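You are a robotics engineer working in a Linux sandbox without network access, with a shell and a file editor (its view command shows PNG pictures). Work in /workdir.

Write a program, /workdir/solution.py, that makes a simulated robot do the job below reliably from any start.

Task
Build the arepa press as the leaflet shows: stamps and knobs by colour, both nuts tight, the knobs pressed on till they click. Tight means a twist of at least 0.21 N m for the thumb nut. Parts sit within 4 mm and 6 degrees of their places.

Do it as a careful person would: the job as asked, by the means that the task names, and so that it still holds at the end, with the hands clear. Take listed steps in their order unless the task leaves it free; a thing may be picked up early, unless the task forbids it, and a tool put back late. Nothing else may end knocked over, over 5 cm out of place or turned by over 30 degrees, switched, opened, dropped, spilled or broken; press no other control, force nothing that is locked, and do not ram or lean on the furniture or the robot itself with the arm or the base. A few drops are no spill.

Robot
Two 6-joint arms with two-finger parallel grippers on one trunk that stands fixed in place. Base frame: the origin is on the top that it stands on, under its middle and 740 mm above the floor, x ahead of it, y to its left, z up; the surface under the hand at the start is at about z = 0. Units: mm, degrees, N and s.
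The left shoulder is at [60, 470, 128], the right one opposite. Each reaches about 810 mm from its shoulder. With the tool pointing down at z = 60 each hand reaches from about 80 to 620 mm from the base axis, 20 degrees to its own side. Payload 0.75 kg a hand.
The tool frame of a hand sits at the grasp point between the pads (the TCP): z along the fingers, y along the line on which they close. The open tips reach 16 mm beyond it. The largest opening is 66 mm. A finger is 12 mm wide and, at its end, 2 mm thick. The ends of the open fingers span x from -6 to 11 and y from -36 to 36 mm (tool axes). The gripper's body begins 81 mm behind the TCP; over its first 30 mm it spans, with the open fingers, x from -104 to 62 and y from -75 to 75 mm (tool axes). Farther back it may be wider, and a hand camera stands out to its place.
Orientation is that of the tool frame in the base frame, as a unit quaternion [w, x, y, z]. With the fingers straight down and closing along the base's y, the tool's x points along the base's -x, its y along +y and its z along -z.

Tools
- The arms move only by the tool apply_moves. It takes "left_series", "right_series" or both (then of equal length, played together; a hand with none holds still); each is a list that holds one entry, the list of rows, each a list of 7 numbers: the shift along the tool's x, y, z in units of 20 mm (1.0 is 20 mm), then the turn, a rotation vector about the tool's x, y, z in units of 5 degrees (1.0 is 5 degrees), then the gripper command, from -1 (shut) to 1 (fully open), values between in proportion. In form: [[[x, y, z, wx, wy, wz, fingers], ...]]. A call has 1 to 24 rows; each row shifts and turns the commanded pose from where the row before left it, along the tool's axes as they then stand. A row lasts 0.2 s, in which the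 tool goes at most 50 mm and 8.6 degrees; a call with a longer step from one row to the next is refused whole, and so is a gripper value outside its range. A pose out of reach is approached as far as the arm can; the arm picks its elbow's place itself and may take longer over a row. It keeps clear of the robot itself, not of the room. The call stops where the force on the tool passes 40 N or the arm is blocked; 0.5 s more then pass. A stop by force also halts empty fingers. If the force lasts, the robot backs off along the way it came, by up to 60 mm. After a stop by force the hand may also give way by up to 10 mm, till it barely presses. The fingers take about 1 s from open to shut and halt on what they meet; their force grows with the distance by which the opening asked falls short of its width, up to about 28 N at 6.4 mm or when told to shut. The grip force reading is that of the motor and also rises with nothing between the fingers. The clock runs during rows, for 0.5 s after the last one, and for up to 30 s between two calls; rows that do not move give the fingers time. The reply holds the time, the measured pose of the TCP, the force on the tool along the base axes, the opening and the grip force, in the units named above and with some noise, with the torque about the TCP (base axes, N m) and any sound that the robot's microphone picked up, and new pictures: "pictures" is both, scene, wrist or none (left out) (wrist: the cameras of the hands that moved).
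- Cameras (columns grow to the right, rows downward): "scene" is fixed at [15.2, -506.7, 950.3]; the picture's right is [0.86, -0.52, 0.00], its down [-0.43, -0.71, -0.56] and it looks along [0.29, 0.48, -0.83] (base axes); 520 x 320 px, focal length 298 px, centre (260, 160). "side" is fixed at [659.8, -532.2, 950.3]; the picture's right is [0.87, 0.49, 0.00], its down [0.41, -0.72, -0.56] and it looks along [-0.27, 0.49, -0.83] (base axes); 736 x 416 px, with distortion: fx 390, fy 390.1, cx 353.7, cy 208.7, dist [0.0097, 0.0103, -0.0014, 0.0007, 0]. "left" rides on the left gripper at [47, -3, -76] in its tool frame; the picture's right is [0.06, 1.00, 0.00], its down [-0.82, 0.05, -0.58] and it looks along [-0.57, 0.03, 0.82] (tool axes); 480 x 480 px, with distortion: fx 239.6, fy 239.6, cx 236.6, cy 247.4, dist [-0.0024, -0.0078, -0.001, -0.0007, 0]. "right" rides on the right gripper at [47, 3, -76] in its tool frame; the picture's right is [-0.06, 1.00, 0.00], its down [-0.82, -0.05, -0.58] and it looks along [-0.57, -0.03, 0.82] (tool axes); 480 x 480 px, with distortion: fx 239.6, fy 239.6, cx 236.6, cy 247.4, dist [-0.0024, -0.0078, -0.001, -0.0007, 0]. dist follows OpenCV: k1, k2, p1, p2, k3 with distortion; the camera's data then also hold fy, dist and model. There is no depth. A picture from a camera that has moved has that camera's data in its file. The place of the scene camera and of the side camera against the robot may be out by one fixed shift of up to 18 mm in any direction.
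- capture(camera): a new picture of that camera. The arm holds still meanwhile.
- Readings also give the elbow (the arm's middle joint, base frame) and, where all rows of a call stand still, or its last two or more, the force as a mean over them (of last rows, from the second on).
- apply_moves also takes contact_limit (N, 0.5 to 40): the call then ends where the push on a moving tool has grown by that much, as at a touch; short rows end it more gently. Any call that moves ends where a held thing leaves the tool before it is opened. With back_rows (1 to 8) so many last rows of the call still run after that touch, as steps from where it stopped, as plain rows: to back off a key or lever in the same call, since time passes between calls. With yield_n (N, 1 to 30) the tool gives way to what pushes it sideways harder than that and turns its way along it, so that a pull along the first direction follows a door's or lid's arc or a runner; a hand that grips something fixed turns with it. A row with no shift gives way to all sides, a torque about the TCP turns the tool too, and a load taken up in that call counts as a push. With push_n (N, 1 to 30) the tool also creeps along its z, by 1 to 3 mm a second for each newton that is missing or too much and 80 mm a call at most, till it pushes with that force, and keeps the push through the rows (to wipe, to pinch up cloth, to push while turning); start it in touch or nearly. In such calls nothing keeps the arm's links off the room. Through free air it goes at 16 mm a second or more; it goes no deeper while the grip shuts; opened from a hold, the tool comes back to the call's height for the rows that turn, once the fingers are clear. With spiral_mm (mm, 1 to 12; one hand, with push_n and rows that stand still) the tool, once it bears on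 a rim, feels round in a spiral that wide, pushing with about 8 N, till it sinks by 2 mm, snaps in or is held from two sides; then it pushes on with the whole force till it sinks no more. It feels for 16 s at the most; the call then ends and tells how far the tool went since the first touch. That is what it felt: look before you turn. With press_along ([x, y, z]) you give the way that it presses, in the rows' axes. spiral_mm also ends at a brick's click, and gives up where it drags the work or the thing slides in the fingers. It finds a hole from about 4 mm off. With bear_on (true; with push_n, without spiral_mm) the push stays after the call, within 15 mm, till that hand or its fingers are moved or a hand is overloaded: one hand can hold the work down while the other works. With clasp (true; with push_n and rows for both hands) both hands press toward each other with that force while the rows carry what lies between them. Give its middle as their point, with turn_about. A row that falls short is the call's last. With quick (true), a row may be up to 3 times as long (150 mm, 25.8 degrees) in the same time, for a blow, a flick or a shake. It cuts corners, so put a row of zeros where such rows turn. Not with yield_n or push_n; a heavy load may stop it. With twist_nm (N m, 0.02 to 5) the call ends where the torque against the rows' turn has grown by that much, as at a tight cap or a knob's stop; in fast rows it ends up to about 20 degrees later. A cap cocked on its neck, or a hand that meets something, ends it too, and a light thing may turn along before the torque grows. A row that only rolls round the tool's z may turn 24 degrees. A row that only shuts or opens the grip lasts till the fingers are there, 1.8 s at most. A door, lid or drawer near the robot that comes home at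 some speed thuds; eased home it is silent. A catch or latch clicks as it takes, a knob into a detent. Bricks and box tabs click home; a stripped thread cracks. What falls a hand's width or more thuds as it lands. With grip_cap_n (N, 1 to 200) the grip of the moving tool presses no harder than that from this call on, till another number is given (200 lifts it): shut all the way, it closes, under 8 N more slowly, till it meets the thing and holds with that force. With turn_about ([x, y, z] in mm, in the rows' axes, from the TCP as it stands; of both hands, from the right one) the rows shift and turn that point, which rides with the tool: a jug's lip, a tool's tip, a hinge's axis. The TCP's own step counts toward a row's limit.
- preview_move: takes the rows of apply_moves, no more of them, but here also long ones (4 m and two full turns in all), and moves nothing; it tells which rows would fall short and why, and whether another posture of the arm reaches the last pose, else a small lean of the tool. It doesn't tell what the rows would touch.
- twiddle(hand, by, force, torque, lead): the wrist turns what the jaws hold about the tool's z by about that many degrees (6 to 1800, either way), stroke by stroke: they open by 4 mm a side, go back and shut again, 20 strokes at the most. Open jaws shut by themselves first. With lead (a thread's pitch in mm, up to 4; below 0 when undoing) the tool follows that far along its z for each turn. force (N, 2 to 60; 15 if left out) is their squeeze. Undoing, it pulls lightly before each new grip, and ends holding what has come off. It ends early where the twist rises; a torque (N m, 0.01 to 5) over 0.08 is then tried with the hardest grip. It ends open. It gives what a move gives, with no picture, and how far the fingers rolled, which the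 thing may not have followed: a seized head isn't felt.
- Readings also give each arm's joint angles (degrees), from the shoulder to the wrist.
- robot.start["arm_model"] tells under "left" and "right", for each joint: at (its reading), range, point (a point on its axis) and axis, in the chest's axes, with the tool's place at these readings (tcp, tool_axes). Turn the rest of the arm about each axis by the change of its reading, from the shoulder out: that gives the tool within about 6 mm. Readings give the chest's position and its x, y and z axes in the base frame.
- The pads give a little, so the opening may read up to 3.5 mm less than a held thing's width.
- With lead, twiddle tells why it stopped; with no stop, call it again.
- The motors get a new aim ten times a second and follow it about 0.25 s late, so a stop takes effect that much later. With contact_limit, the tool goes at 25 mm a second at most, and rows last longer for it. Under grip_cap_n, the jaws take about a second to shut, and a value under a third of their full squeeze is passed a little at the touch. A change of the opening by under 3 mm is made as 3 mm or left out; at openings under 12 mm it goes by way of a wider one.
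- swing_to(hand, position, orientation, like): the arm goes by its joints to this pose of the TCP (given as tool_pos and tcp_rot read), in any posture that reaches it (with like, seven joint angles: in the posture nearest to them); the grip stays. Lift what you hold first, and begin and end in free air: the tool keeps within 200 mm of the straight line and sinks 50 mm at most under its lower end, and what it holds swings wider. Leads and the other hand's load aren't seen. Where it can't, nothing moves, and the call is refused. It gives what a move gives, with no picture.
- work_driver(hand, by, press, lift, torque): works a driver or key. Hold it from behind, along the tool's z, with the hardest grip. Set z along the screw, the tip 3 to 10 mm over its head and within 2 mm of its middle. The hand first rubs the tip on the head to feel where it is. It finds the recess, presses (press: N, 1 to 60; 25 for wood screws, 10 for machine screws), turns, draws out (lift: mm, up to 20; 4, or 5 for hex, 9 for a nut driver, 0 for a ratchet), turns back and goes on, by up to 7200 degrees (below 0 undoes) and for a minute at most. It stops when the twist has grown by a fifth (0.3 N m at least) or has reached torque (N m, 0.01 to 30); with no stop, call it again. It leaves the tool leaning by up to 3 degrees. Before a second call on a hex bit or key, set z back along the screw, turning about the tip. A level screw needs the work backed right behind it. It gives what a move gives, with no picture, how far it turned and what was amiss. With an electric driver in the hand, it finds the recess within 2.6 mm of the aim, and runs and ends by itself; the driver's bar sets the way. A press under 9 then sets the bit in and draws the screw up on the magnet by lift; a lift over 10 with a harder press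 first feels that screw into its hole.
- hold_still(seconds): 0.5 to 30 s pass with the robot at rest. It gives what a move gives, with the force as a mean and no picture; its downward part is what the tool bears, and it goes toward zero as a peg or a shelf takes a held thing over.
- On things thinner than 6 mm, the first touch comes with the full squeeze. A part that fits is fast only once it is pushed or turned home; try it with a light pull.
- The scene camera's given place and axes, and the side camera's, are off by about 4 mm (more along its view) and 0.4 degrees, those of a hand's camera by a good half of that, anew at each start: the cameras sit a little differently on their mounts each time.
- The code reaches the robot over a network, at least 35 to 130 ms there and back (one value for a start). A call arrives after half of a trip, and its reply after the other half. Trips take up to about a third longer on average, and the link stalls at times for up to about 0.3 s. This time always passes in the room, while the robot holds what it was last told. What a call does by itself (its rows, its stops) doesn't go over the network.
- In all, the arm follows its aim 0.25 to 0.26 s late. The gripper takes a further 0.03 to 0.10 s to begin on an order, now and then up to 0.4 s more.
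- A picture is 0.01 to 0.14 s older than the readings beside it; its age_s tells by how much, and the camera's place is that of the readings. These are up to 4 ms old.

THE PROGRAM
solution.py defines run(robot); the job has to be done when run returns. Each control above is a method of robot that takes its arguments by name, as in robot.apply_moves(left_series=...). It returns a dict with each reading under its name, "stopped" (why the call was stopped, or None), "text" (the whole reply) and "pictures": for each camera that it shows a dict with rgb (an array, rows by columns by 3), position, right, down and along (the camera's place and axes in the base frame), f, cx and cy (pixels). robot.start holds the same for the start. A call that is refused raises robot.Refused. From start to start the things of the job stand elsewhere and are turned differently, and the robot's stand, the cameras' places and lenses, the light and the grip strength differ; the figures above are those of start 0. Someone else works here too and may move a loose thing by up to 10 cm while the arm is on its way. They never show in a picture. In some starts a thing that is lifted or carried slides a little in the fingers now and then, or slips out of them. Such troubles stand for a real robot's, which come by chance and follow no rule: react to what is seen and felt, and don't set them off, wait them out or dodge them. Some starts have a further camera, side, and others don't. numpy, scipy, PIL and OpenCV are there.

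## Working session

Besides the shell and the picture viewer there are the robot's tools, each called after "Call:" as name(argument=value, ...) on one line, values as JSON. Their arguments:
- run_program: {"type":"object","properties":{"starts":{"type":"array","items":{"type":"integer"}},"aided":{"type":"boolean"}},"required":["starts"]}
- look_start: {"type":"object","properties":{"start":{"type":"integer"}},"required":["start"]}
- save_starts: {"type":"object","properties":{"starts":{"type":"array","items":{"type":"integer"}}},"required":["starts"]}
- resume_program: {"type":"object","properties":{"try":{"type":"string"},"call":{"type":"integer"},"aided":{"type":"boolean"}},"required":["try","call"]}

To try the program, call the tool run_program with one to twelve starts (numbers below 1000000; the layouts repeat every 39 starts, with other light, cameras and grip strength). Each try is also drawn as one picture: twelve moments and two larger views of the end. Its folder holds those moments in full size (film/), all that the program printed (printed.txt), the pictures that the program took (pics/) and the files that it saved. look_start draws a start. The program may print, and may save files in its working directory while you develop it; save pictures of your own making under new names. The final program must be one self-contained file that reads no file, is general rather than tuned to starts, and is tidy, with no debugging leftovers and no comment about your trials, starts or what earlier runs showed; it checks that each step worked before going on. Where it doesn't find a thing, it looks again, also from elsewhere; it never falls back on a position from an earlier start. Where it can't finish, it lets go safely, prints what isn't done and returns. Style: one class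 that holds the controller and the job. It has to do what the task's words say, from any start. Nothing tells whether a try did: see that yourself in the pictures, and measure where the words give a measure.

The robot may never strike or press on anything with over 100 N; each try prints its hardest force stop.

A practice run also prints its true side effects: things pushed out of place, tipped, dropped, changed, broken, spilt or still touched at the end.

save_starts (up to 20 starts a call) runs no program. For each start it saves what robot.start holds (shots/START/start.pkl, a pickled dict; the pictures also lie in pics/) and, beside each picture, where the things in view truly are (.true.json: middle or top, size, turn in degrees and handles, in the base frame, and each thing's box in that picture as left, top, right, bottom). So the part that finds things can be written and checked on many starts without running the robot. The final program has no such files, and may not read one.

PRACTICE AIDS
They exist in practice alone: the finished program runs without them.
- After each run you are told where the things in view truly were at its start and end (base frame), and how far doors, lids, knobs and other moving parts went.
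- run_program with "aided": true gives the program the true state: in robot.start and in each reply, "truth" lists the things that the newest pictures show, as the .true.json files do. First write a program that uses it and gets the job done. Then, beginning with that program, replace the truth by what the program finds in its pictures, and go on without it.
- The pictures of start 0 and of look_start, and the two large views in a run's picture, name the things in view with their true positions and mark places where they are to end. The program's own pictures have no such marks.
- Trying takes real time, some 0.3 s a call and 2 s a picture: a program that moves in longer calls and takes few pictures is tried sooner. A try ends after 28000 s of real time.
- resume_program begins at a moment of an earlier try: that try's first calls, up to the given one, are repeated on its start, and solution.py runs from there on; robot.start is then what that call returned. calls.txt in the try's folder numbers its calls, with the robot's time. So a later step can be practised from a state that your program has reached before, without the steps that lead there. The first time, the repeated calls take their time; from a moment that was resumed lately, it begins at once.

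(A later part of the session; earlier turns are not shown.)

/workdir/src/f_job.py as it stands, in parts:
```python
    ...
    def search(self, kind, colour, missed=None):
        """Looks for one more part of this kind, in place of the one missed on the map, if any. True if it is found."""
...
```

```bash
cd /workdir && ls runs | tail -20; cat nt lg ln sm; ./nt 026_start71 11 13 | cut -c1-170 | head -150
```

```text
025_start63
025_start64
025_start65
025_start66
025_start67
025_start68
025_start69
025_start70
026_start63
026_start65
026_start71
026_start72
026_start73
026_start74
026_start75
026_start77
026_start78
026_start79
026_start82
026_start83
#!/bin/bash
# nt RUN_start from_state to_state [extra grep -v patterns]
d=$1; a=$2; b=$3; shift 3
sed -n "/STATE $a t/,/STATE $b t/p" /workdir/runs/$d/notes.txt | grep -v -e line_up -e "before grip" "${@/#/-e}" | sed 's/  */ /g; s/apply_moves //; s/; the commanded pose is now the measured one//' | cut -c1-${W:-260}
#!/usr/bin/env python
import pickle,sys,numpy as np
st,L=pickle.load(open(f'/workdir/runs/{sys.argv[1]}/log.pkl','rb')); off=int(sys.argv[4]) if len(sys.argv)>4 else 0
for n in range(int(sys.argv[2]),int(sys.argv[3])+1):
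    k,a,o=L[n-1-off]; h='left' if 'left_series' in a else 'right'; R=np.array(a[h+'_series'][0]); s=R.sum(0)
    f=lambda v,d=0:' '.join(f'{x:.{d}f}' for x in v)
    print(n,h[0],len(R),'d',f(s[:3]*20),f(s[3:6]*5),'|p',f(o[h+'_tool_pos'],1),'|F',f(o[h+'_contact_force']),'|o',round(o[h+'_opening']),'|j',f(np.array(o[h+'_joint angles'])[[0,1,3,4,5,6]]),*[f'{x}={y}' for x,y in a.items() if 'series' not in x and x not in('pictures','press_along')],'STOP' if o['stopped'] else '')
#!/bin/bash
# ln RUN from to
awk -v a=$2 -v b=$3 '{n=($1=="!!")?$2:$1} n+0>=a && n+0<=b' /workdir/runs/$1/notes.txt | grep -v -e line_up ${4:+-e "$4"} | sed 's/  */ /g; s/apply_moves //; s/; the commanded pose is now the measured one//' | cut -c1-${W:-150}
#!/bin/bash
# summary of a run: troubles, drops, searches per start
for d in /workdir/runs/$1_start*; do echo "${d##*start}: $(grep -E 'TROUBLE|thud|left the tool|passed its limit|blocked|out of reach|BED MOVED|ASIDE|leant|crack|Error' $d/notes.txt | sed 's/  */ /g; s/!! //; s/apply_moves //; s/stopped in row [0-9]* ([a-z]* hand): //; s/; the commanded.*//; s/, approached as far as the arm can: row [0-9]* (row [0-9]*//' | cut -c1-70 | head -${2:-8} | tr '\n' ';') insp $(grep -c inspect $d/notes.txt) spir $(grep -c ' spiral' $d/notes.txt) plans $(grep -c PLAN $d/notes.txt)"; done
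 366 STATE 11 t 808.6 real 949
 366 PLAN nut None -162.0 [ 515.2 -138. 0. ] 0 right 15 3.5 True
 368 refind [-0.1 0.3 0.4] 34 1.0
 370 refind [-0.2 -0.3 1.2] 56 0.96
 371 close_in 22.0 0 [ 0.6 -0.9 -0.6]
 372 close_in 0.0 0 [-0.1 -1.1 0.5]
 373 gripped 28.5 33.2
 377 bed 21 1.0 [-0.3 0.6 -1.4 -0. -0. -0.2]
 379 bed 162 1.0 [ 0.4 0.3 0.3 -0.1 0.1 0. ]
 381 bed 21 0.95 [-0.4 0.7 -1.8 -0. -0. -0.2]
 381 hold 75 0.81 [-0.8 -0. -0.4 -0.1 2.1 0. ]
 383 lined [ -0.2 0.6 111.9]
 384 sunk [ -0.3 0.4 103.5] [-1.5, -1.0, 8.8]
 !! 385 the right tool went since the first touch: [-0.8, 0.2, -7.0] stopped in row 2 (right hand): it sank and bears again, or is held from two sides
 385 spiral [-0.9 -0.3 96.2] [-2.2, -1.3, 1.0]
 391 nut 97 0.77 [-162.7 -0.2 96.2]
 393 nut 96 0.73 [-161.1 -0.1 96.8]
 396 came down [ 0.4 0.2 -0.8]
 399 stroke 330.9 28.0 False 97.45
 401 risen 118.57
 403 nut 101 0.73 [-160.9 0. 96.2]
 406 came down [ 0.5 0.2 -0.9]
 409 stroke 331.19 28.5 False 97.59
 411 risen 117.09
 413 nut 99 0.77 [-161.1 -0. 95.2]
 415 came down [ 0.5 1.3 -1.1]
 418 stroke 331.37 29.2 False 95.85
 420 risen 113.73
 422 nut 99 0.73 [-161.3 -0. 94.5]
 426 came down [-0.8 0. -2. ]
 429 stroke 330.96 28.0 False 95.29
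 431 risen 111.41
 433 nut 101 0.71 [-161.4 0.3 93.5]
 436 came down [0.1 0.2 2.9]
 !! 439 stopped in row 15 (right hand): the force on the tool passed its limit at 40 N (the readings are from after the stop)
 440 twist 0.04 -48.85
 441 twist 0.07 -46.15
 442 twist 0.03 -43.25
 443 twist 0.08 -40.16
 444 twist 0.05 -37.42
 445 twist 0.06 -34.23
 446 twist 0.07 -31.23
 447 twist 0.06 -28.54
 448 twist 0.04 -25.34
 449 twist 0.07 -22.25
 450 twist 0.07 -19.23
 451 twist 0.12 -16.13
 452 twist 0.07 -13.32
 453 twist 0.07 -10.49
 !! 454 stopped in row 21 (right hand): the force on the tool passed its limit at 40 N (the readings are from after the stop)
 455 twist 0.11 156.08
 456 twist 0.11 159.09
 457 twist 0.13 162.24
 458 twist 0.1 165.07
 459 twist 0.12 168.06
 459 stroke 334.1 28.0 False 100.25
 461 risen 121.76
 463 nut 92 0.77 [-160.8 -2.6 92.5]
 467 came down [ 0.3 -0.5 -2. ]
 471 stroke 331.26 29.5 False 95.52
 473 risen 117.44
 475 nut 98 0.7 [-161. -2.5 91.6]
 478 came down [-0.5 -0.7 -1. ]
 !! 482 stopped in row 6 (right hand): the torque grew by the amount asked
 483 twist 0.27 41.32
 484 twist 0.58 43.09
 485 twist 0.63 45.83
 485 stroke 212.4 28.0 True 91.93
 487 risen 114.0
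 490 nut 193 0.65 [-161.2 -3.3 90.6]
 491 STATE 12 t 1064.4 real 1408
 491 PLAN nut None 162.0 [ 472.5 -262.5 0. ] 0 right 0 0.1 True
 494 refind [0.2 0.5 0.5] 36 1.0
 496 refind [-0.2 -0.4 0.9] 58 0.97
 497 close_in 22.0 0 [-9.2 -0.5 -1.6]
 499 close_in 22.0 1 [-4.9 0.1 -4.5]
 500 close_in 0.0 0 [-0.6 -0.5 1.9]
 501 gripped 29.0 33.1
 504 bed 99 0.94 [ 0.2 -1.6 1.2 0.2 -0. 0.3]
 504 hold 78 0.78 [-0.5 -0.2 0.3 -0.1 -1.8 -0. ]
 508 lined [ 0.2 0.2 108.5]
 509 sunk [-0.6 -1. 95.9] [-8.3, -4.6, 4.9]
 515 nut 100 0.63 [161.6 -0.2 95.9]
 517 nut 95 0.8 [163.2 -0.9 96.5]
 520 came down [0.5 1. 0.2]
 523 stroke 328.73 28.5 False 99.5
 525 risen 117.8
 527 nut 94 0.82 [163.1 -0.6 95.8]
 530 came down [0.5 0.6 1.2]
 533 stroke 329.01 30.0 False 100.41
 535 risen 116.15
 537 nut 94 0.74 [162.7 -0.6 94.8]
 540 came down [-0.1 -0.1 0.8]
 543 stroke 328.74 29.2 False 98.52
 545 risen 112.93
 547 nut 96 0.79 [163. -0.1 94.1]
 551 came down [-0.7 0.2 -1.6]
 555 stroke 330.59 27.8 False 95.01
 557 risen 109.37
 559 nut 95 0.8 [163.3 2.4 93.3]
 563 came down [-1. 2. -0.7]
 567 stroke 330.49 28.0 False 96.0
 569 risen 112.0
 571 nut 93 0.8 [163. 6.6 92.1]
 575 came down [-0.3 1.2 -0.9]
 580 twist 0.16 165.76
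 581 twist 0.12 169.03
 581 stroke 336.48 26.5 False 95.63
 583 risen 113.12
 585 nut 92 0.82 [163. 12.5 91.4]
 589 came down [-0.7 0.3 -0.4]
 !! 593 stopped in row 6 (right hand): the torque grew by the amount asked
 594 twist 0.39 40.34
 595 twist 0.56 42.77
 595 stroke 210.49 28.0 True 97.44
 597 risen 113.54
 600 nut 192 0.69 [162.6 15.2 90.4]
 601 STATE 13 t 1307.7 real 1888
```

```bash
cd /workdir && ./lg 026_start71 535 597 | cut -c1-170
```

```text
535 r 3 d 6 4 -30 0 2 -2 |p 370.1 -299.0 131.6 |F -2 0 -8 |o 44 |j 28 3 106 2 73 161 
536 r 16 d 0 0 0 0 0 -329 |p 370.2 -299.0 131.9 |F 0 -0 -6 |o 44 |j 28 3 106 2 73 -168 
537 r 1 d 0 0 0 0 0 0 |p 370.2 -299.0 131.9 |F -1 -1 -7 |o 44 |j 28 3 106 2 73 -168 
538 r 8 d -2 2 13 -0 2 -0 |p 371.0 -298.7 132.7 |F 2 -0 7 |o 44 |j 28 0 108 2 69 -168 
539 r 8 d -8 -0 0 -1 -1 1 |p 362.6 -300.2 132.5 |F 0 -0 4 |o 44 |j 29 -0 109 1 69 -166 
540 r 8 d 0 -0 15 -1 -3 0 |p 362.4 -300.0 116.0 |F -2 -2 2 |o 44 |j 29 2 109 1 70 -166 
541 r 2 d 0 0 0 0 0 0 |p 362.4 -300.6 115.2 |F -8 -4 -0 |o 30 |j 29 2 109 1 70 -166 
542 r 20 d 0 0 1 0 0 164 |p 362.4 -300.7 114.7 |F -3 -4 4 |o 30 |j 29 2 109 1 70 -3 twist_nm=0.25 
543 r 20 d 0 0 1 0 0 166 |p 362.5 -300.4 113.9 |F -3 -4 5 |o 29 |j 29 2 109 1 69 163 twist_nm=0.25 
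544 r 2 d 0 0 0 0 0 0 |p 362.5 -300.4 113.9 |F 0 -0 0 |o 44 |j 29 2 109 1 69 163 
545 r 3 d 6 3 -30 0 2 -2 |p 367.9 -298.7 128.3 |F -2 -1 -8 |o 44 |j 28 2 106 2 72 160 
546 r 16 d 0 0 0 0 0 -329 |p 368.6 -299.3 129.1 |F -1 -1 -7 |o 44 |j 28 2 106 2 72 -168 
547 r 1 d 0 0 0 0 0 0 |p 368.6 -299.3 129.1 |F 0 0 -6 |o 44 |j 28 2 106 2 72 -168 
548 r 8 d -2 2 12 -0 2 0 |p 371.1 -299.4 130.9 |F 3 -0 6 |o 44 |j 28 0 108 2 68 -168 
549 r 8 d -7 -0 -1 -1 -1 1 |p 364.7 -299.6 131.5 |F 2 1 6 |o 44 |j 28 -0 109 1 69 -166 
550 r 8 d -1 1 -0 -0 -0 -0 |p 363.3 -301.1 131.5 |F 1 -1 4 |o 44 |j 29 -0 109 1 69 -166 
551 r 8 d 0 -0 15 -1 -3 0 |p 362.3 -299.9 112.9 |F -8 -4 -2 |o 44 |j 29 3 109 1 69 -166 
552 r 1 d 7 0 0 1 1 -1 |p 365.9 -299.9 112.6 |F -11 -5 -2 |o 44 |j 28 3 109 2 69 -168 
553 r 2 d 0 0 0 0 0 0 |p 366.2 -299.7 112.3 |F -12 -7 0 |o 28 |j 28 3 109 2 69 -168 
554 r 20 d 0 0 1 0 0 166 |p 361.3 -302.4 111.4 |F -15 -7 5 |o 28 |j 28 3 109 2 71 -3 twist_nm=0.25 
555 r 20 d 0 0 1 0 0 166 |p 367.4 -298.2 110.4 |F -6 -2 -1 |o 28 |j 28 4 109 2 69 163 twist_nm=0.25 
556 r 2 d 0 0 0 0 0 0 |p 367.4 -298.2 110.4 |F 0 -1 -0 |o 44 |j 28 4 109 2 69 163 
557 r 3 d 5 1 -25 1 1 -2 |p 372.4 -296.0 124.8 |F -2 -1 -8 |o 44 |j 28 4 106 3 72 160 
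558 r 16 d 0 0 0 0 0 -329 |p 373.3 -296.7 126.8 |F -1 -1 -7 |o 44 |j 28 4 105 3 72 -168 
559 r 1 d 0 0 0 0 0 0 |p 373.3 -296.7 126.8 |F 2 0 -7 |o 44 |j 28 4 105 3 72 -168 
560 r 8 d -4 3 9 -1 2 -0 |p 373.8 -299.4 131.4 |F 0 -1 5 |o 44 |j 28 1 108 2 69 -168 
561 r 8 d -7 -0 1 -1 -1 1 |p 366.5 -301.2 130.8 |F 2 -0 7 |o 44 |j 28 0 109 1 69 -166 
562 r 8 d -1 0 0 0 -0 0 |p 366.1 -300.4 130.5 |F 2 0 6 |o 44 |j 28 0 109 1 69 -166 
563 r 8 d 0 -0 15 -1 -3 0 |p 364.6 -298.4 112.9 |F -7 -4 0 |o 44 |j 29 3 109 1 69 -166 
564 r 1 d 7 -1 -2 1 1 -2 |p 367.3 -296.6 113.0 |F -10 -6 0 |o 44 |j 28 4 108 2 69 -168 
565 r 2 d 0 0 0 0 0 0 |p 370.8 -299.7 112.8 |F -6 -6 0 |o 28 |j 28 4 108 1 69 -168 
566 r 20 d 0 0 1 0 0 166 |p 362.7 -303.1 111.9 |F -19 -12 8 |o 28 |j 28 4 108 2 71 -3 twist_nm=0.25 
567 r 20 d 0 0 1 0 0 166 |p 374.4 -296.9 111.2 |F 2 -1 -2 |o 28 |j 28 4 108 2 68 163 twist_nm=0.25 
568 r 2 d 0 0 0 0 0 0 |p 373.0 -296.5 111.0 |F 0 -1 -1 |o 44 |j 28 4 108 2 68 163 
569 r 2 d 8 3 -26 0 2 -2 |p 378.1 -294.7 127.3 |F -2 -1 -7 |o 44 |j 28 4 105 3 72 161 
570 r 16 d 0 0 0 0 0 -329 |p 379.0 -294.6 128.6 |F 1 1 -5 |o 44 |j 28 4 104 3 72 -168 
571 r 1 d 0 0 0 0 0 0 |p 379.0 -294.6 128.6 |F 1 1 -6 |o 44 |j 28 4 104 3 72 -168 
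572 r 8 d -6 4 11 -1 1 -0 |p 377.5 -298.4 130.9 |F 1 -1 5 |o 44 |j 28 2 107 2 69 -168 
573 r 8 d -7 0 1 -1 -1 2 |p 371.6 -299.8 129.7 |F 2 1 6 |o 44 |j 28 1 108 1 69 -166 
574 r 8 d -1 1 0 0 -0 -0 |p 370.6 -299.8 130.1 |F 3 -0 6 |o 44 |j 28 1 108 1 69 -166 
575 r 8 d 0 -0 16 -1 -3 0 |p 369.6 -298.9 111.6 |F -6 -3 0 |o 44 |j 28 4 108 1 69 -165 
576 r 1 d 8 -2 -3 1 1 -1 |p 374.1 -297.0 112.5 |F -12 -5 -2 |o 44 |j 28 4 107 2 69 -168 
577 r 2 d 0 0 0 0 0 0 |p 375.8 -299.0 112.5 |F -6 -4 1 |o 28 |j 28 4 107 2 69 -168 
578 r 20 d 0 0 1 0 0 165 |p 368.8 -303.9 111.4 |F -14 -11 12 |o 26 |j 27 4 107 2 71 -3 twist_nm=0.25 
579 r 20 d 0 0 1 0 0 166 |p 381.0 -295.4 110.8 |F 8 4 -0 |o 26 |j 28 5 107 2 68 163 twist_nm=0.25 
580 r 2 d 0 0 0 0 0 3 |p 381.2 -295.7 110.8 |F 3 1 -2 |o 26 |j 28 5 107 2 68 166 
581 r 2 d 0 0 0 0 0 3 |p 381.4 -295.9 110.8 |F 4 1 -3 |o 26 |j 28 5 107 2 68 169 
582 r 2 d 0 0 0 0 0 0 |p 381.4 -295.9 110.8 |F 1 0 1 |o 44 |j 28 5 107 2 68 169 
583 r 2 d 11 4 -27 0 2 -2 |p 387.2 -294.0 128.3 |F -2 -0 -9 |o 44 |j 27 5 103 2 72 167 
584 r 16 d 0 0 0 0 0 -335 |p 387.5 -293.8 128.9 |F 2 1 -4 |o 44 |j 27 5 103 3 72 -168 
585 r 1 d 0 0 0 0 0 0 |p 387.5 -293.8 128.9 |F 3 1 -3 |o 44 |j 27 5 103 3 72 -168 
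586 r 8 d -8 4 12 -1 0 -0 |p 383.6 -297.7 131.5 |F 2 1 6 |o 44 |j 27 3 106 2 69 -168 
587 r 8 d -7 1 2 -1 -1 1 |p 377.0 -300.0 129.1 |F 2 1 6 |o 44 |j 27 2 107 2 69 -167 
588 r 8 d -1 0 0 -0 -0 0 |p 375.6 -300.8 129.3 |F 2 0 6 |o 44 |j 28 2 107 1 70 -166 
589 r 8 d 0 -0 16 -1 -3 0 |p 374.9 -299.7 111.3 |F -2 -2 3 |o 44 |j 28 5 107 1 69 -166 
590 r 1 d 7 -1 -5 1 1 -2 |p 378.9 -297.2 113.9 |F -10 -6 -2 |o 44 |j 28 5 106 2 69 -168 
591 r 2 d 0 0 0 0 0 0 |p 380.4 -299.0 113.9 |F -3 -2 0 |o 28 |j 27 5 106 1 69 -168 
592 r 20 d 0 0 1 0 0 166 |p 373.4 -303.2 112.9 |F -16 -11 8 |o 28 |j 27 5 106 2 72 -3 twist_nm=0.25 
593 r 20 d 0 0 1 0 0 166 |p 373.7 -299.7 112.8 |F -2 -1 -1 |o 28 |j 28 5 106 2 71 40 twist_nm=0.25 STOP
594 r 2 d 0 0 0 0 0 3 |p 373.6 -299.7 112.8 |F 1 -1 1 |o 28 |j 28 5 106 2 71 40 
595 r 2 d 0 0 0 0 0 3 |p 373.5 -299.5 112.8 |F -1 -2 -0 |o 28 |j 28 5 106 2 71 43 
596 r 2 d 0 0 0 0 0 0 |p 373.5 -299.5 112.8 |F 4 2 2 |o 44 |j 28 5 106 2 71 45 
597 r 3 d 1 1 -26 -1 -0 -2 |p 374.0 -300.6 128.9 |F 1 0 -8 |o 44 |j 27 4 104 2 75 43 
```

```bash
cd /workdir && cat src/a_geom.py && cat src/d_plan.py
```

```text
"""Builds the arepa press: rings, stamps, sleeves, bridge, thumb nuts and knobs, in the leaflet's order.

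Both hands first survey the bench. The bed, whose shape is known, serves as the target that calibrates
each arm. Every part is then found again from close by, picked, measured in the fingers together with
the bed, fitted, and checked by eye. Lengths are in mm, angles in radians unless a name says otherwise.
"""
import itertools
from math import acos, atan2, cos, degrees, hypot, pi, radians, sin
from types import SimpleNamespace

import cv2
import numpy as np
from scipy.optimize import least_squares
from scipy.spatial import KDTree
from scipy.spatial.transform import Rotation

# ---------------------------------------------------------------- geometry

UP = np.array([0.0, 0.0, 1.0])
norm = np.linalg.norm
inv = np.linalg.inv


def rot(vector):
    return cv2.Rodrigues(np.asarray(vector, float))[0]


def rotvec(R):
    return Rotation.from_matrix(R).as_rotvec()


def rot_x(a):
    return np.array([[1, 0, 0], [0, cos(a), -sin(a)], [0, sin(a), cos(a)]])


def rot_y(a):
    return np.array([[cos(a), 0, sin(a)], [0, 1, 0], [-sin(a), 0, cos(a)]])


def rot_z(a):
    return np.array([[cos(a), -sin(a), 0], [sin(a), cos(a), 0], [0, 0, 1]])


def pose(position=(0, 0, 0), R=None):
    T = np.eye(4)
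    T[:3, 3] = position
    if R is not None:
        T[:3, :3] = R
    return T


def carry(T, points):
    return np.asarray(points, float) @ T[:3, :3].T + T[:3, 3]


def raised(T, height):
    return pose(UP * height) @ T


def nudged(T, step, pivot):
    """T shifted by step[:3] and turned by step[3:] about the pivot."""
    R = rot(step[3:])
    return pose(pivot + step[:3] - R @ pivot, R) @ T


def step_between(A, B, pivot):
    """The step for which nudged(A, step, pivot) is B."""
    D = B @ inv(A)
    return np.r_[carry(D, pivot) - pivot, rotvec(D[:3, :3])]


def tilt_deg(T):
    return degrees(acos(np.clip(T[2, 2], -1, 1)))


def heading(T):
    return atan2(T[1, 0], T[0, 0])


def levelled(T):
    """The pose on the bench's top that is nearest to T."""
    return pose(T[:3, 3] * (1, 1, 0), rot_z(heading(T)))


def pointing_down(yaw_deg, lean_deg=0.0):
    """Tool axes with the fingers down, leaning toward the yaw direction, and the camera behind them."""
    return rot_z(radians(yaw_deg)) @ rot_y(radians(-lean_deg)) @ np.diag([-1.0, 1.0, -1.0])


# ---------------------------------------------------------------- arms

JOINTS = [0, 1, 3, 4, 5, 6]
FLANGE = np.array([[0.0, 0, 1], [0, 1, 0], [-1, 0, 0]])
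# Expected size of an arm's errors: joint offsets, base shift, tool shift, tool turn, sag of three joints.
ERROR_SIZE = np.r_[np.radians([2.5] * 6), [6.0] * 3, [3.0] * 3, np.radians([0.6] * 2), np.radians([0.5] * 3)]


def make_arm(model, chest):
    """Links and joint conventions of an arm, with angles that are zero when it points straight ahead."""
    points = np.array(model["point"])[JOINTS] + chest
    tcp = np.array(model["tcp"]) + chest
    links = norm(np.diff([points[1], points[2], points[4], tcp], axis=0), axis=1)
    arm = SimpleNamespace(shoulder=points[1], links=links, error=np.zeros(len(ERROR_SIZE)))
    angles = inverse(arm, pose(tcp, np.array(model["tool_axes"]).T))
    arm.sign = np.sign((chain(arm, angles)[2] * np.array(model["axis"])[JOINTS]).sum(1))
    arm.zero = np.radians(np.array(model["at"])[JOINTS]) - arm.sign * angles
    limits = (np.radians(np.array(model["range"])[JOINTS]) - arm.zero[:, None]) * arm.sign[:, None]
    arm.low, arm.high = limits.min(1), limits.max(1)
    return arm


def chain(arm, a):
    """The tool's pose at the joint angles a, and a point and the direction of each joint's axis."""
    base = rot_z(a[0])
    upper, fore = base @ rot_y(a[1]), base @ rot_y(a[1] + a[2])
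    hand = fore @ rot_x(a[3]) @ rot_y(a[4])
    elbow = arm.shoulder + upper[:, 0] * arm.links[0]
    wrist = elbow + fore[:, 0] * arm.links[1]
    tool = pose(wrist + hand[:, 0] * arm.links[2], hand @ rot_x(a[5]) @ FLANGE)
    points = np.array([arm.shoulder, arm.shoulder, elbow, wrist, wrist, wrist])
    return tool, points, np.array([UP, base[:, 1], base[:, 1], fore[:, 0], hand[:, 1], hand[:, 0]])


def forward(arm, a):
    return chain(arm, a)[0]


def jacobian(arm, a):
    tool, points, axes = chain(arm, a)
    return np.vstack([np.cross(axes, tool[:3, 3] - points).T, axes.T])


def inverse(arm, T):
    """Joint angles (elbow up) for a tool pose, or None beyond the arm's reach."""
    upper, fore, hand = arm.links
    wrist = T[:3, 3] - T[:3, 2] * hand - arm.shoulder
    bend = (wrist @ wrist - upper ** 2 - fore ** 2) / (2 * upper * fore)
    if abs(bend) >= 1:
        return None
    azimuth, bend = atan2(wrist[1], wrist[0]), acos(bend)
    lift = -atan2(wrist[2], hypot(wrist[0], wrist[1])) - atan2(fore * sin(bend), upper + fore * cos(bend))
    M = (rot_z(azimuth) @ rot_y(lift + bend)).T @ T[:3, :3] @ FLANGE.T
    pitch = acos(min(1.0, max(-1.0, M[0, 0])))
    return np.array([azimuth, lift, bend, atan2(M[1, 0], -M[2, 0]), pitch, atan2(M[0, 1], M[0, 2])])


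def joint_error(error, a):
    """What the true joint angles have over their readings: offsets, and sag under the links' weight."""
    upper, fore = cos(a[1]), cos(a[1] + a[2])
    return error[:6] + np.array([0, error[14] * (upper + fore), error[15] * fore, 0, error[16] * cos(a[1] + a[2] + a[4]), 0])


def tool_error(error):
    return pose(error[9:12], rot([error[12], error[13], 0]))


def true_pose(arm, a, error=None):
    """Where the tool truly is when the joints read a."""
    error = arm.error if error is None else error
    return pose(error[6:9]) @ forward(arm, a + joint_error(error, a)) @ tool_error(error)


def readings_for(arm, T):
    """The joint readings at which the tool truly is at T, or None."""
    a = inverse(arm, pose(-arm.error[6:9]) @ T @ inv(tool_error(arm.error)))
    return None if a is None else a - joint_error(arm.error, a - joint_error(arm.error, a))


def read_pose(reply, hand):
    w, x, y, z = reply[hand + "_tcp_rot"]
    return pose(reply[hand + "_tool_pos"], Rotation.from_quat([x, y, z, w]).as_matrix())


def read_joints(arm, reply, hand):
    """The joint readings, refined by the finer reading of the tool's position."""
    a = (np.radians(np.array(reply[hand + "_joint angles"])[JOINTS]) - arm.zero) * arm.sign
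    tool, weight = forward(arm, a), np.array([1 / 0.12] * 3 + [1 / 0.0012] * 3)
    miss = step_between(tool, read_pose(reply, hand), tool[:3, 3])
    system = np.vstack([jacobian(arm, a) * weight[:, None], np.eye(6) / 0.001])
    return a + np.linalg.lstsq(system, np.r_[miss * weight, np.zeros(6)], rcond=None)[0]


# ---------------------------------------------------------------- room to move

PINCH = np.array([2.5, 0.0, 8.0])  # the middle of the pads, in the tool frame
ROLL_PINCH = np.array([-1.0, 0.0, 8.0])  # where the last joint's axis passes between them
FINGERTIPS = np.array([2.5, 0.0, 17.0])
TRAVEL_Z = 178.0  # hands and loads travel above this height
# The trunk and the shoulders, as far as a hand has to keep off them: x, y, radius and top.
ROBOT_COLUMNS = [(-20.0, 0.0, 62.0, 2000.0), (60.0, 470.0, 119.0, 190.0), (60.0, -470.0, 119.0, 190.0)]
# Angles (degrees) between the fingers and a part's axis: to fit it, to fetch it from afar, and to turn it over.
LEANS, FAR_LEANS, TURNING_LEANS = (0, 8, 15, 22, 29, 35), (45, 55, 62), range(-175, 181, 5)

# Per kind of part: the point of it (height) and of the tool that meet in a grip, its width there, how wide the
# fingers open for it, the heights over the bench at which its foot meets its place and comes to rest,
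# and from where (y and z on the bed, from the entry) the place is viewed.
HANDLING = {kind: SimpleNamespace(**dict(zip(("grip_z", "pinch", "width", "opening", "entry", "seat", "hover"), row))) for kind, *row in (
    ("ring", 20.0, PINCH, 56.0, 66.0, PLATE_Z, 15.0, (0, 22)),
    ("stamp", 84.0, PINCH, 10.0, 36.0, 43.0, 15.0, (0, 20)),
    ("sleeve", 42.0, PINCH, 24.0, 44.0, 104.0, PLATE_Z, (0, 22)),
    ("bridge", 11.0, PINCH, 34.0, 52.0, 127.0, 76.0, (25, 20)),
    ("nut", 13.0, ROLL_PINCH, 31.0, 48.0, 104.0, 88.0, (0, 18)),
    ("knob", 20.0, PINCH, 38.0, 54.0, 127.0, 115.0, (0, 36)))}


def box_skin(x0, x1, y0, y1, z0, z1, spacing=13.0):
    """Points on the faces of a box."""
    axes = [np.unique(np.linspace(a, b, 2 + int((b - a) / spacing))) for a, b in ((x0, x1), (y0, y1), (z0, z1))]
    points = np.array(list(itertools.product(*axes)))
    return points[((points == points.min(0)) | (points == points.max(0))).any(1)]


HAND_BODY = np.vstack([box_skin(-30, 30, -75, 75, -120, -81), box_skin(30, 62, -24, 24, -98, -75),
                       box_skin(-104, -30, -48, 48, -130, -92, 16)] + [circle((0, 0, z), 45, 12)[0] for z in (-160, -190, -220)])
FINGER = np.vstack([box_skin(x0, x1, 0, thickness, z, z, 9) for z, x0, x1, thickness in (
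    (17, -3, 8, 2), (5, -7, 10, 7), (-8, -12, 13, 13), (-20, -17, 16, 19), (-32, -21, 20, 27), (-44, -25, 25, 36),
    (-56, -28, 28, 42), (-68, -28, 28, 42))])


def hand_points(opening):
    finger = FINGER + (0, opening / 2, 0)
    return np.vstack([finger, finger * (1, -1, 1), HAND_BODY])


def part_points(kind):
    return box_skin(-180, 180, -17, 17, 0, 12, 20) if kind == "bridge" else np.vstack(BODIES[kind])[::4]


def in_work_area(bed, points):
    """Which of these points lie on the bench round the bed, and clear of the robot's feet."""
    clear = [np.hypot(points[..., 0] - x, points[..., 1] - y) > min(radius + 10, 90) for x, y, radius, _ in ROBOT_COLUMNS]
    return (points[..., 0] > -90) & (abs(points[..., 1] - bed[1, 3]) < 600) & np.all(clear, axis=0)


def make_room(bed, leaflet, parts, floor=0.0):
    """What stands higher than the floor, as upright cylinders (x, y, radius, top) and boxes (frame, half size, top)."""
    cylinders, boxes = list(ROBOT_COLUMNS), []
    if bed is not None:
        cylinders += [(*carry(bed, (x, 0, 0))[:2], 4.0, 104.0) for x in POST_X]
        boxes.append((inv(bed @ pose((0, -2, 0))), (182, 54), PLATE_Z))
    for part in parts:
        if part.kind == "bridge":
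            level = pose(part.pose[:3, 3], rot_z(heading(part.pose)))
            boxes.append((inv(level), (180, 18), carry(part.pose, BODIES["bridge"][0])[:, 2].max()))
        else:
            for points in (carry(part.pose, body) for body in BODIES[part.kind]):
                middle = points[:, :2].mean(0)
                cylinders.append((*middle, norm(points[:, :2] - middle, axis=1).max(), points[:, 2].max()))
    return SimpleNamespace(cylinders=np.array([c for c in cylinders if c[3] > floor + 2]), boxes=[b for b in boxes if b[2] > floor + 2],
                           leaflet=None if leaflet is None else inv(leaflet))


def clearance(room, points):
    """Each point's distance from the nearest thing in the room."""
    x, y, radius, top = room.cylinders.T
    aside = np.hypot(points[:, :1] - x, points[:, 1:2] - y) - radius
    gaps = [np.hypot(np.maximum(aside, 0), np.maximum(points[:, 2:] - top, 0)).min(1)]
    for frame, half, top in room.boxes:
        aside = np.maximum(abs(carry(frame, points)[:, :2]) - half, 0)
        gaps.append(np.hypot(norm(aside, axis=1), np.maximum(points[:, 2] - top, 0)))
    return np.min(gaps + [leaflet_clearance(room, points)], axis=0)


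def leaflet_clearance(room, points):
    if room.leaflet is None:
        return np.full(len(points), np.inf)
    x, y, z = carry(room.leaflet, points).T
    off_face = np.maximum(z * cos(LEAFLET_SLOPE) - y * sin(LEAFLET_SLOPE), z - LEAFLET_HEIGHT)
    return np.hypot(np.maximum(off_face, 0), np.maximum(abs(x) - LEAFLET_HALF_WIDTH, 0))


def reach_cost(arm, a):
    """Zero for an easy posture, growing toward full stretch, infinite beyond what the arm does well."""
    if a is None or a[2] < radians(17) or abs(a[3]) > radians(100) or a[4] < radians(12):
        return np.inf
    if (a < arm.low + 0.07).any() or (a > arm.high - 0.07).any():
        return np.inf
    return (max(0.0, 50 - degrees(a[2])) / 12) ** 2


def higher(arm, a):
    """The posture some 18 mm above a: straight up, or by the shoulder where the arm would stretch or the wrist bend too far."""
    tool = forward(arm, a)
    straight = inverse(arm, raised(tool, 18))
    if straight is not None and straight[2] > radians(38) and straight[4] < arm.high[4] - radians(8):
        return straight
    return a - np.eye(6)[1] * 18 / norm(tool[:2, 3] - arm.shoulder[:2])


def climb(arm, a, points, room=None):
    """Postures from a upward, till the points (tool frame) are at travelling height and clear of the room's leaflet."""
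    path = [a]
    while len(path) < 16:
        world = carry(true_pose(arm, path[-1]), points)
        if world[:, 2].min() >= TRAVEL_Z and (room is None or leaflet_clearance(room, world).min() > 20):
            break
        path.append(higher(arm, path[-1]))
    return path


def straight(arm, start, end, spacing=10.0):
    """Postures along a straight line between two tool poses, without the first; those out of reach are left out."""
    step = step_between(start, end, start[:3, 3])
    count = max(1, int(np.ceil(norm(step[:3]) / spacing)))
    path = [readings_for(arm, nudged(start, step * i / count, start[:3, 3])) for i in range(1, count + 1)]
    return [a for a in path if a is not None and a[2] > radians(9)]


def azimuth_deg(arm, point):
    return degrees(atan2(point[1] - arm.shoulder[1], point[0] - arm.shoulder[0]))


def grip_pose(kind, part_pose, yaw_deg, lean_deg):
    """The tool's pose when it holds the part; the yaw counts from the part's own x axis."""
    R, manner = pointing_down(yaw_deg, lean_deg), HANDLING[kind]
    height = min(manner.grip_z, 64.0) if abs(lean_deg) > max(LEANS) else manner.grip_z
    tool = part_pose @ pose(UP * height - R @ manner.pinch, R)
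    return raised(tool, max(0.0, 1.0 - carry(tool, FINGER * (1, 0, 1))[:, 2].min()))


def pinched(kind, seen):
    """A part's pose in the tool frame once the pads have squared it up, from its pose there before they closed."""
    R = rot_y(-atan2(seen[0, 2], -seen[2, 2])) @ np.diag([-1.0, 1.0, -1.0])
    grip = UP * HANDLING[kind].grip_z
    return pose(carry(seen, grip) * (1, 0, 1) - R @ grip, R)


def backed_off(tool, distance=62.0):
    return tool @ pose((0, 0, -distance))


def best_grip(arm, room, kind, part_pose, lean_deg, lift, failed):
    """The cheapest way to come at a part, or its place, with this lean: (cost, yaw) or None.

    The tool must also reach the pose shifted by lift. Grips like the failed ones (tool poses) cost more."""
    ahead = azimuth_deg(arm, part_pose[:3, 3]) - degrees(heading(part_pose))
    across_only = kind == "bridge" or 20 < tilt_deg(part_pose) < 160
    options = []
    for yaw in (0.0, 180.0) if across_only else ahead + np.arange(-180, 180, 15):
        tool = grip_pose(kind, part_pose, yaw, lean_deg)
        slant = degrees(acos(np.clip(-tool[2, 2], -1, 1)))
        a = readings_for(arm, tool) if slant < 63 else None
        if reach_cost(arm, a) < np.inf:
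            stops = [a] + [readings_for(arm, T) for T in (pose(lift / 2) @ tool, pose(lift) @ tool, backed_off(tool, 30), backed_off(tool))]
            cost = max(reach_cost(arm, stop) for stop in stops) + (degrees(a[5]) / 70) ** 2 + (slant / 22) ** 2
            cost += 5 * sum(norm((T - tool)[:3, 3]) < 20 and norm((T - tool)[:3, :3]) < 0.6 for T in failed)
            options.append((cost, yaw, stops))
    best, points, fingers = (np.inf, None), hand_points(HANDLING[kind].opening), 2 * len(FINGER)
    for cost, yaw, stops in sorted(options, key=lambda option: option[0]):
        if cost >= best[0]:
            break
        stops += climb(arm, stops[2], points)[2::2] + climb(arm, stops[4], points)[2::2]
        hands = [carry(true_pose(arm, a), points) for a in stops]
        gaps = np.min([clearance(room, hand) for hand in hands], axis=0)
        body_gap = min(gaps[fingers:].min(), hands[0][fingers:, 2].min())
        cost += np.inf if body_gap < 4 else (max(0.0, 20 - min(body_gap, gaps[:fingers].min() + 4)) / 5) ** 2 + 10 * (gaps < 3).sum()
        if cost < best[0]:
            best = (cost, yaw)
    return None if best[1] is None else best


def cheapest(plans):
    return min(filter(None, plans), key=lambda plan: plan.cost, default=None)


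def viewpoint(arm, target, turn_deg=0.0, height=205.0, least_lean=0):
    """A posture, with the fingers at this height, from which the camera sees the target well; or None."""
    yaw = azimuth_deg(arm, target) + turn_deg
    for lean in range(least_lean, 46, 5):
        R, gaze = pointing_down(yaw, lean), pointing_down(yaw, lean + 9)[:, 2]
        camera = R @ (47, 0, -76)
        a = readings_for(arm, pose(target + gaze * (height + camera[2] - target[2]) / gaze[2] - camera, R))
        if reach_cost(arm, a) < 2:
            return a
    return None


def within_reach(arm, tool, point, least_bend_deg=14):
    """The pose, leant outward about a point of the tool by as little as leaves the elbow this much bent."""
    pivot = carry(tool, point)
    axis = rot_z(radians(azimuth_deg(arm, pivot))) @ (0, -1, 0)
    for lean in range(46):
        leant = nudged(tool, np.r_[0, 0, 0, axis * radians(lean)], pivot)
        a = readings_for(arm, leant)
        if a is not None and a[2] > radians(least_bend_deg):
            break
    return leant


def upright_pose(arm, target, point, roll=0.0):
    """The tool with a point of it at the target and its last joint at this angle, as upright as the arm's reach allows."""
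    tool = within_reach(arm, pose(target, pointing_down(azimuth_deg(arm, target))) @ pose(-point), point, 24)
    a = readings_for(arm, tool)
    return tool if a is None else tool @ pose(point, rot_z(roll - a[5])) @ pose(-point)


def screwing_pose(arm, nut_foot, roll):
    return upright_pose(arm, nut_foot + UP * (HANDLING["nut"].grip_z + 1), ROLL_PINCH, roll)
```

```bash
cd /workdir && cat > tmp/tw.py <<'E'
import glob,re
for d in sorted(glob.glob('runs/02[4-6]_start*')):
    tw=[];stop=''
    for l in open(d+'/notes.txt'):
        p=l.split()
        if len(p)>2 and p[1]=='twist': tw.append(p[2])
        elif l.strip().startswith('!!') and 'stopped in row' in l: stop+=' '+re.search(r'row (\d+)',l).group(1)+('F' if 'force' in l else 'T' if 'torque' in l else '?')
        elif len(p)>2 and p[1]=='came': stop=''
        elif len(p)>2 and p[1]=='stroke':
            if tw and (p[4]=='False' or len(tw)>4): print(d[5:],stop,p[2],p[4],' '.join(tw))
            tw=[];stop=''
E
python tmp/tw.py | cut -c1-200
```

```text
024_start54  17F 331.45 False 0.07 0.08 0.1 0.02 0.06 0.02 0.07 0.11 0.1 0.12 0.09 0.12 0.09 0.07
024_start57  5T 223.52 True 0.31 0.39 0.35 0.23 0.25 0.18 0.2 0.34 0.49 0.51
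025_start60  182.84 True 0.15 0.26 0.28 0.34 0.41 0.45
025_start70  337.5 False 0.11 0.08
026_start71  15F 21F 334.1 False 0.04 0.07 0.03 0.08 0.05 0.06 0.07 0.06 0.04 0.07 0.07 0.12 0.07 0.07 0.11 0.11 0.13 0.1 0.12
026_start71  336.48 False 0.16 0.12
026_start73  181.85 True 0.21 0.26 0.37 0.36 0.49 0.51
026_start82  14F 331.11 False 0.1 0.1 0.1 0.06 0.13 0.1 0.05 0.08 0.05 0.11 0.05 0.06 0.06 0.1
026_start82  16F 16F 334.53 False 0.08 0.06 0.08 0.09 0.08 0.05 0.07 0.07 0.09 0.07 0.07 0.05 0.02 0.1 0.07 0.1 0.07 0.07 0.09 0.1 0.07 0.05 0.09 0.09 0.04 0.08
```

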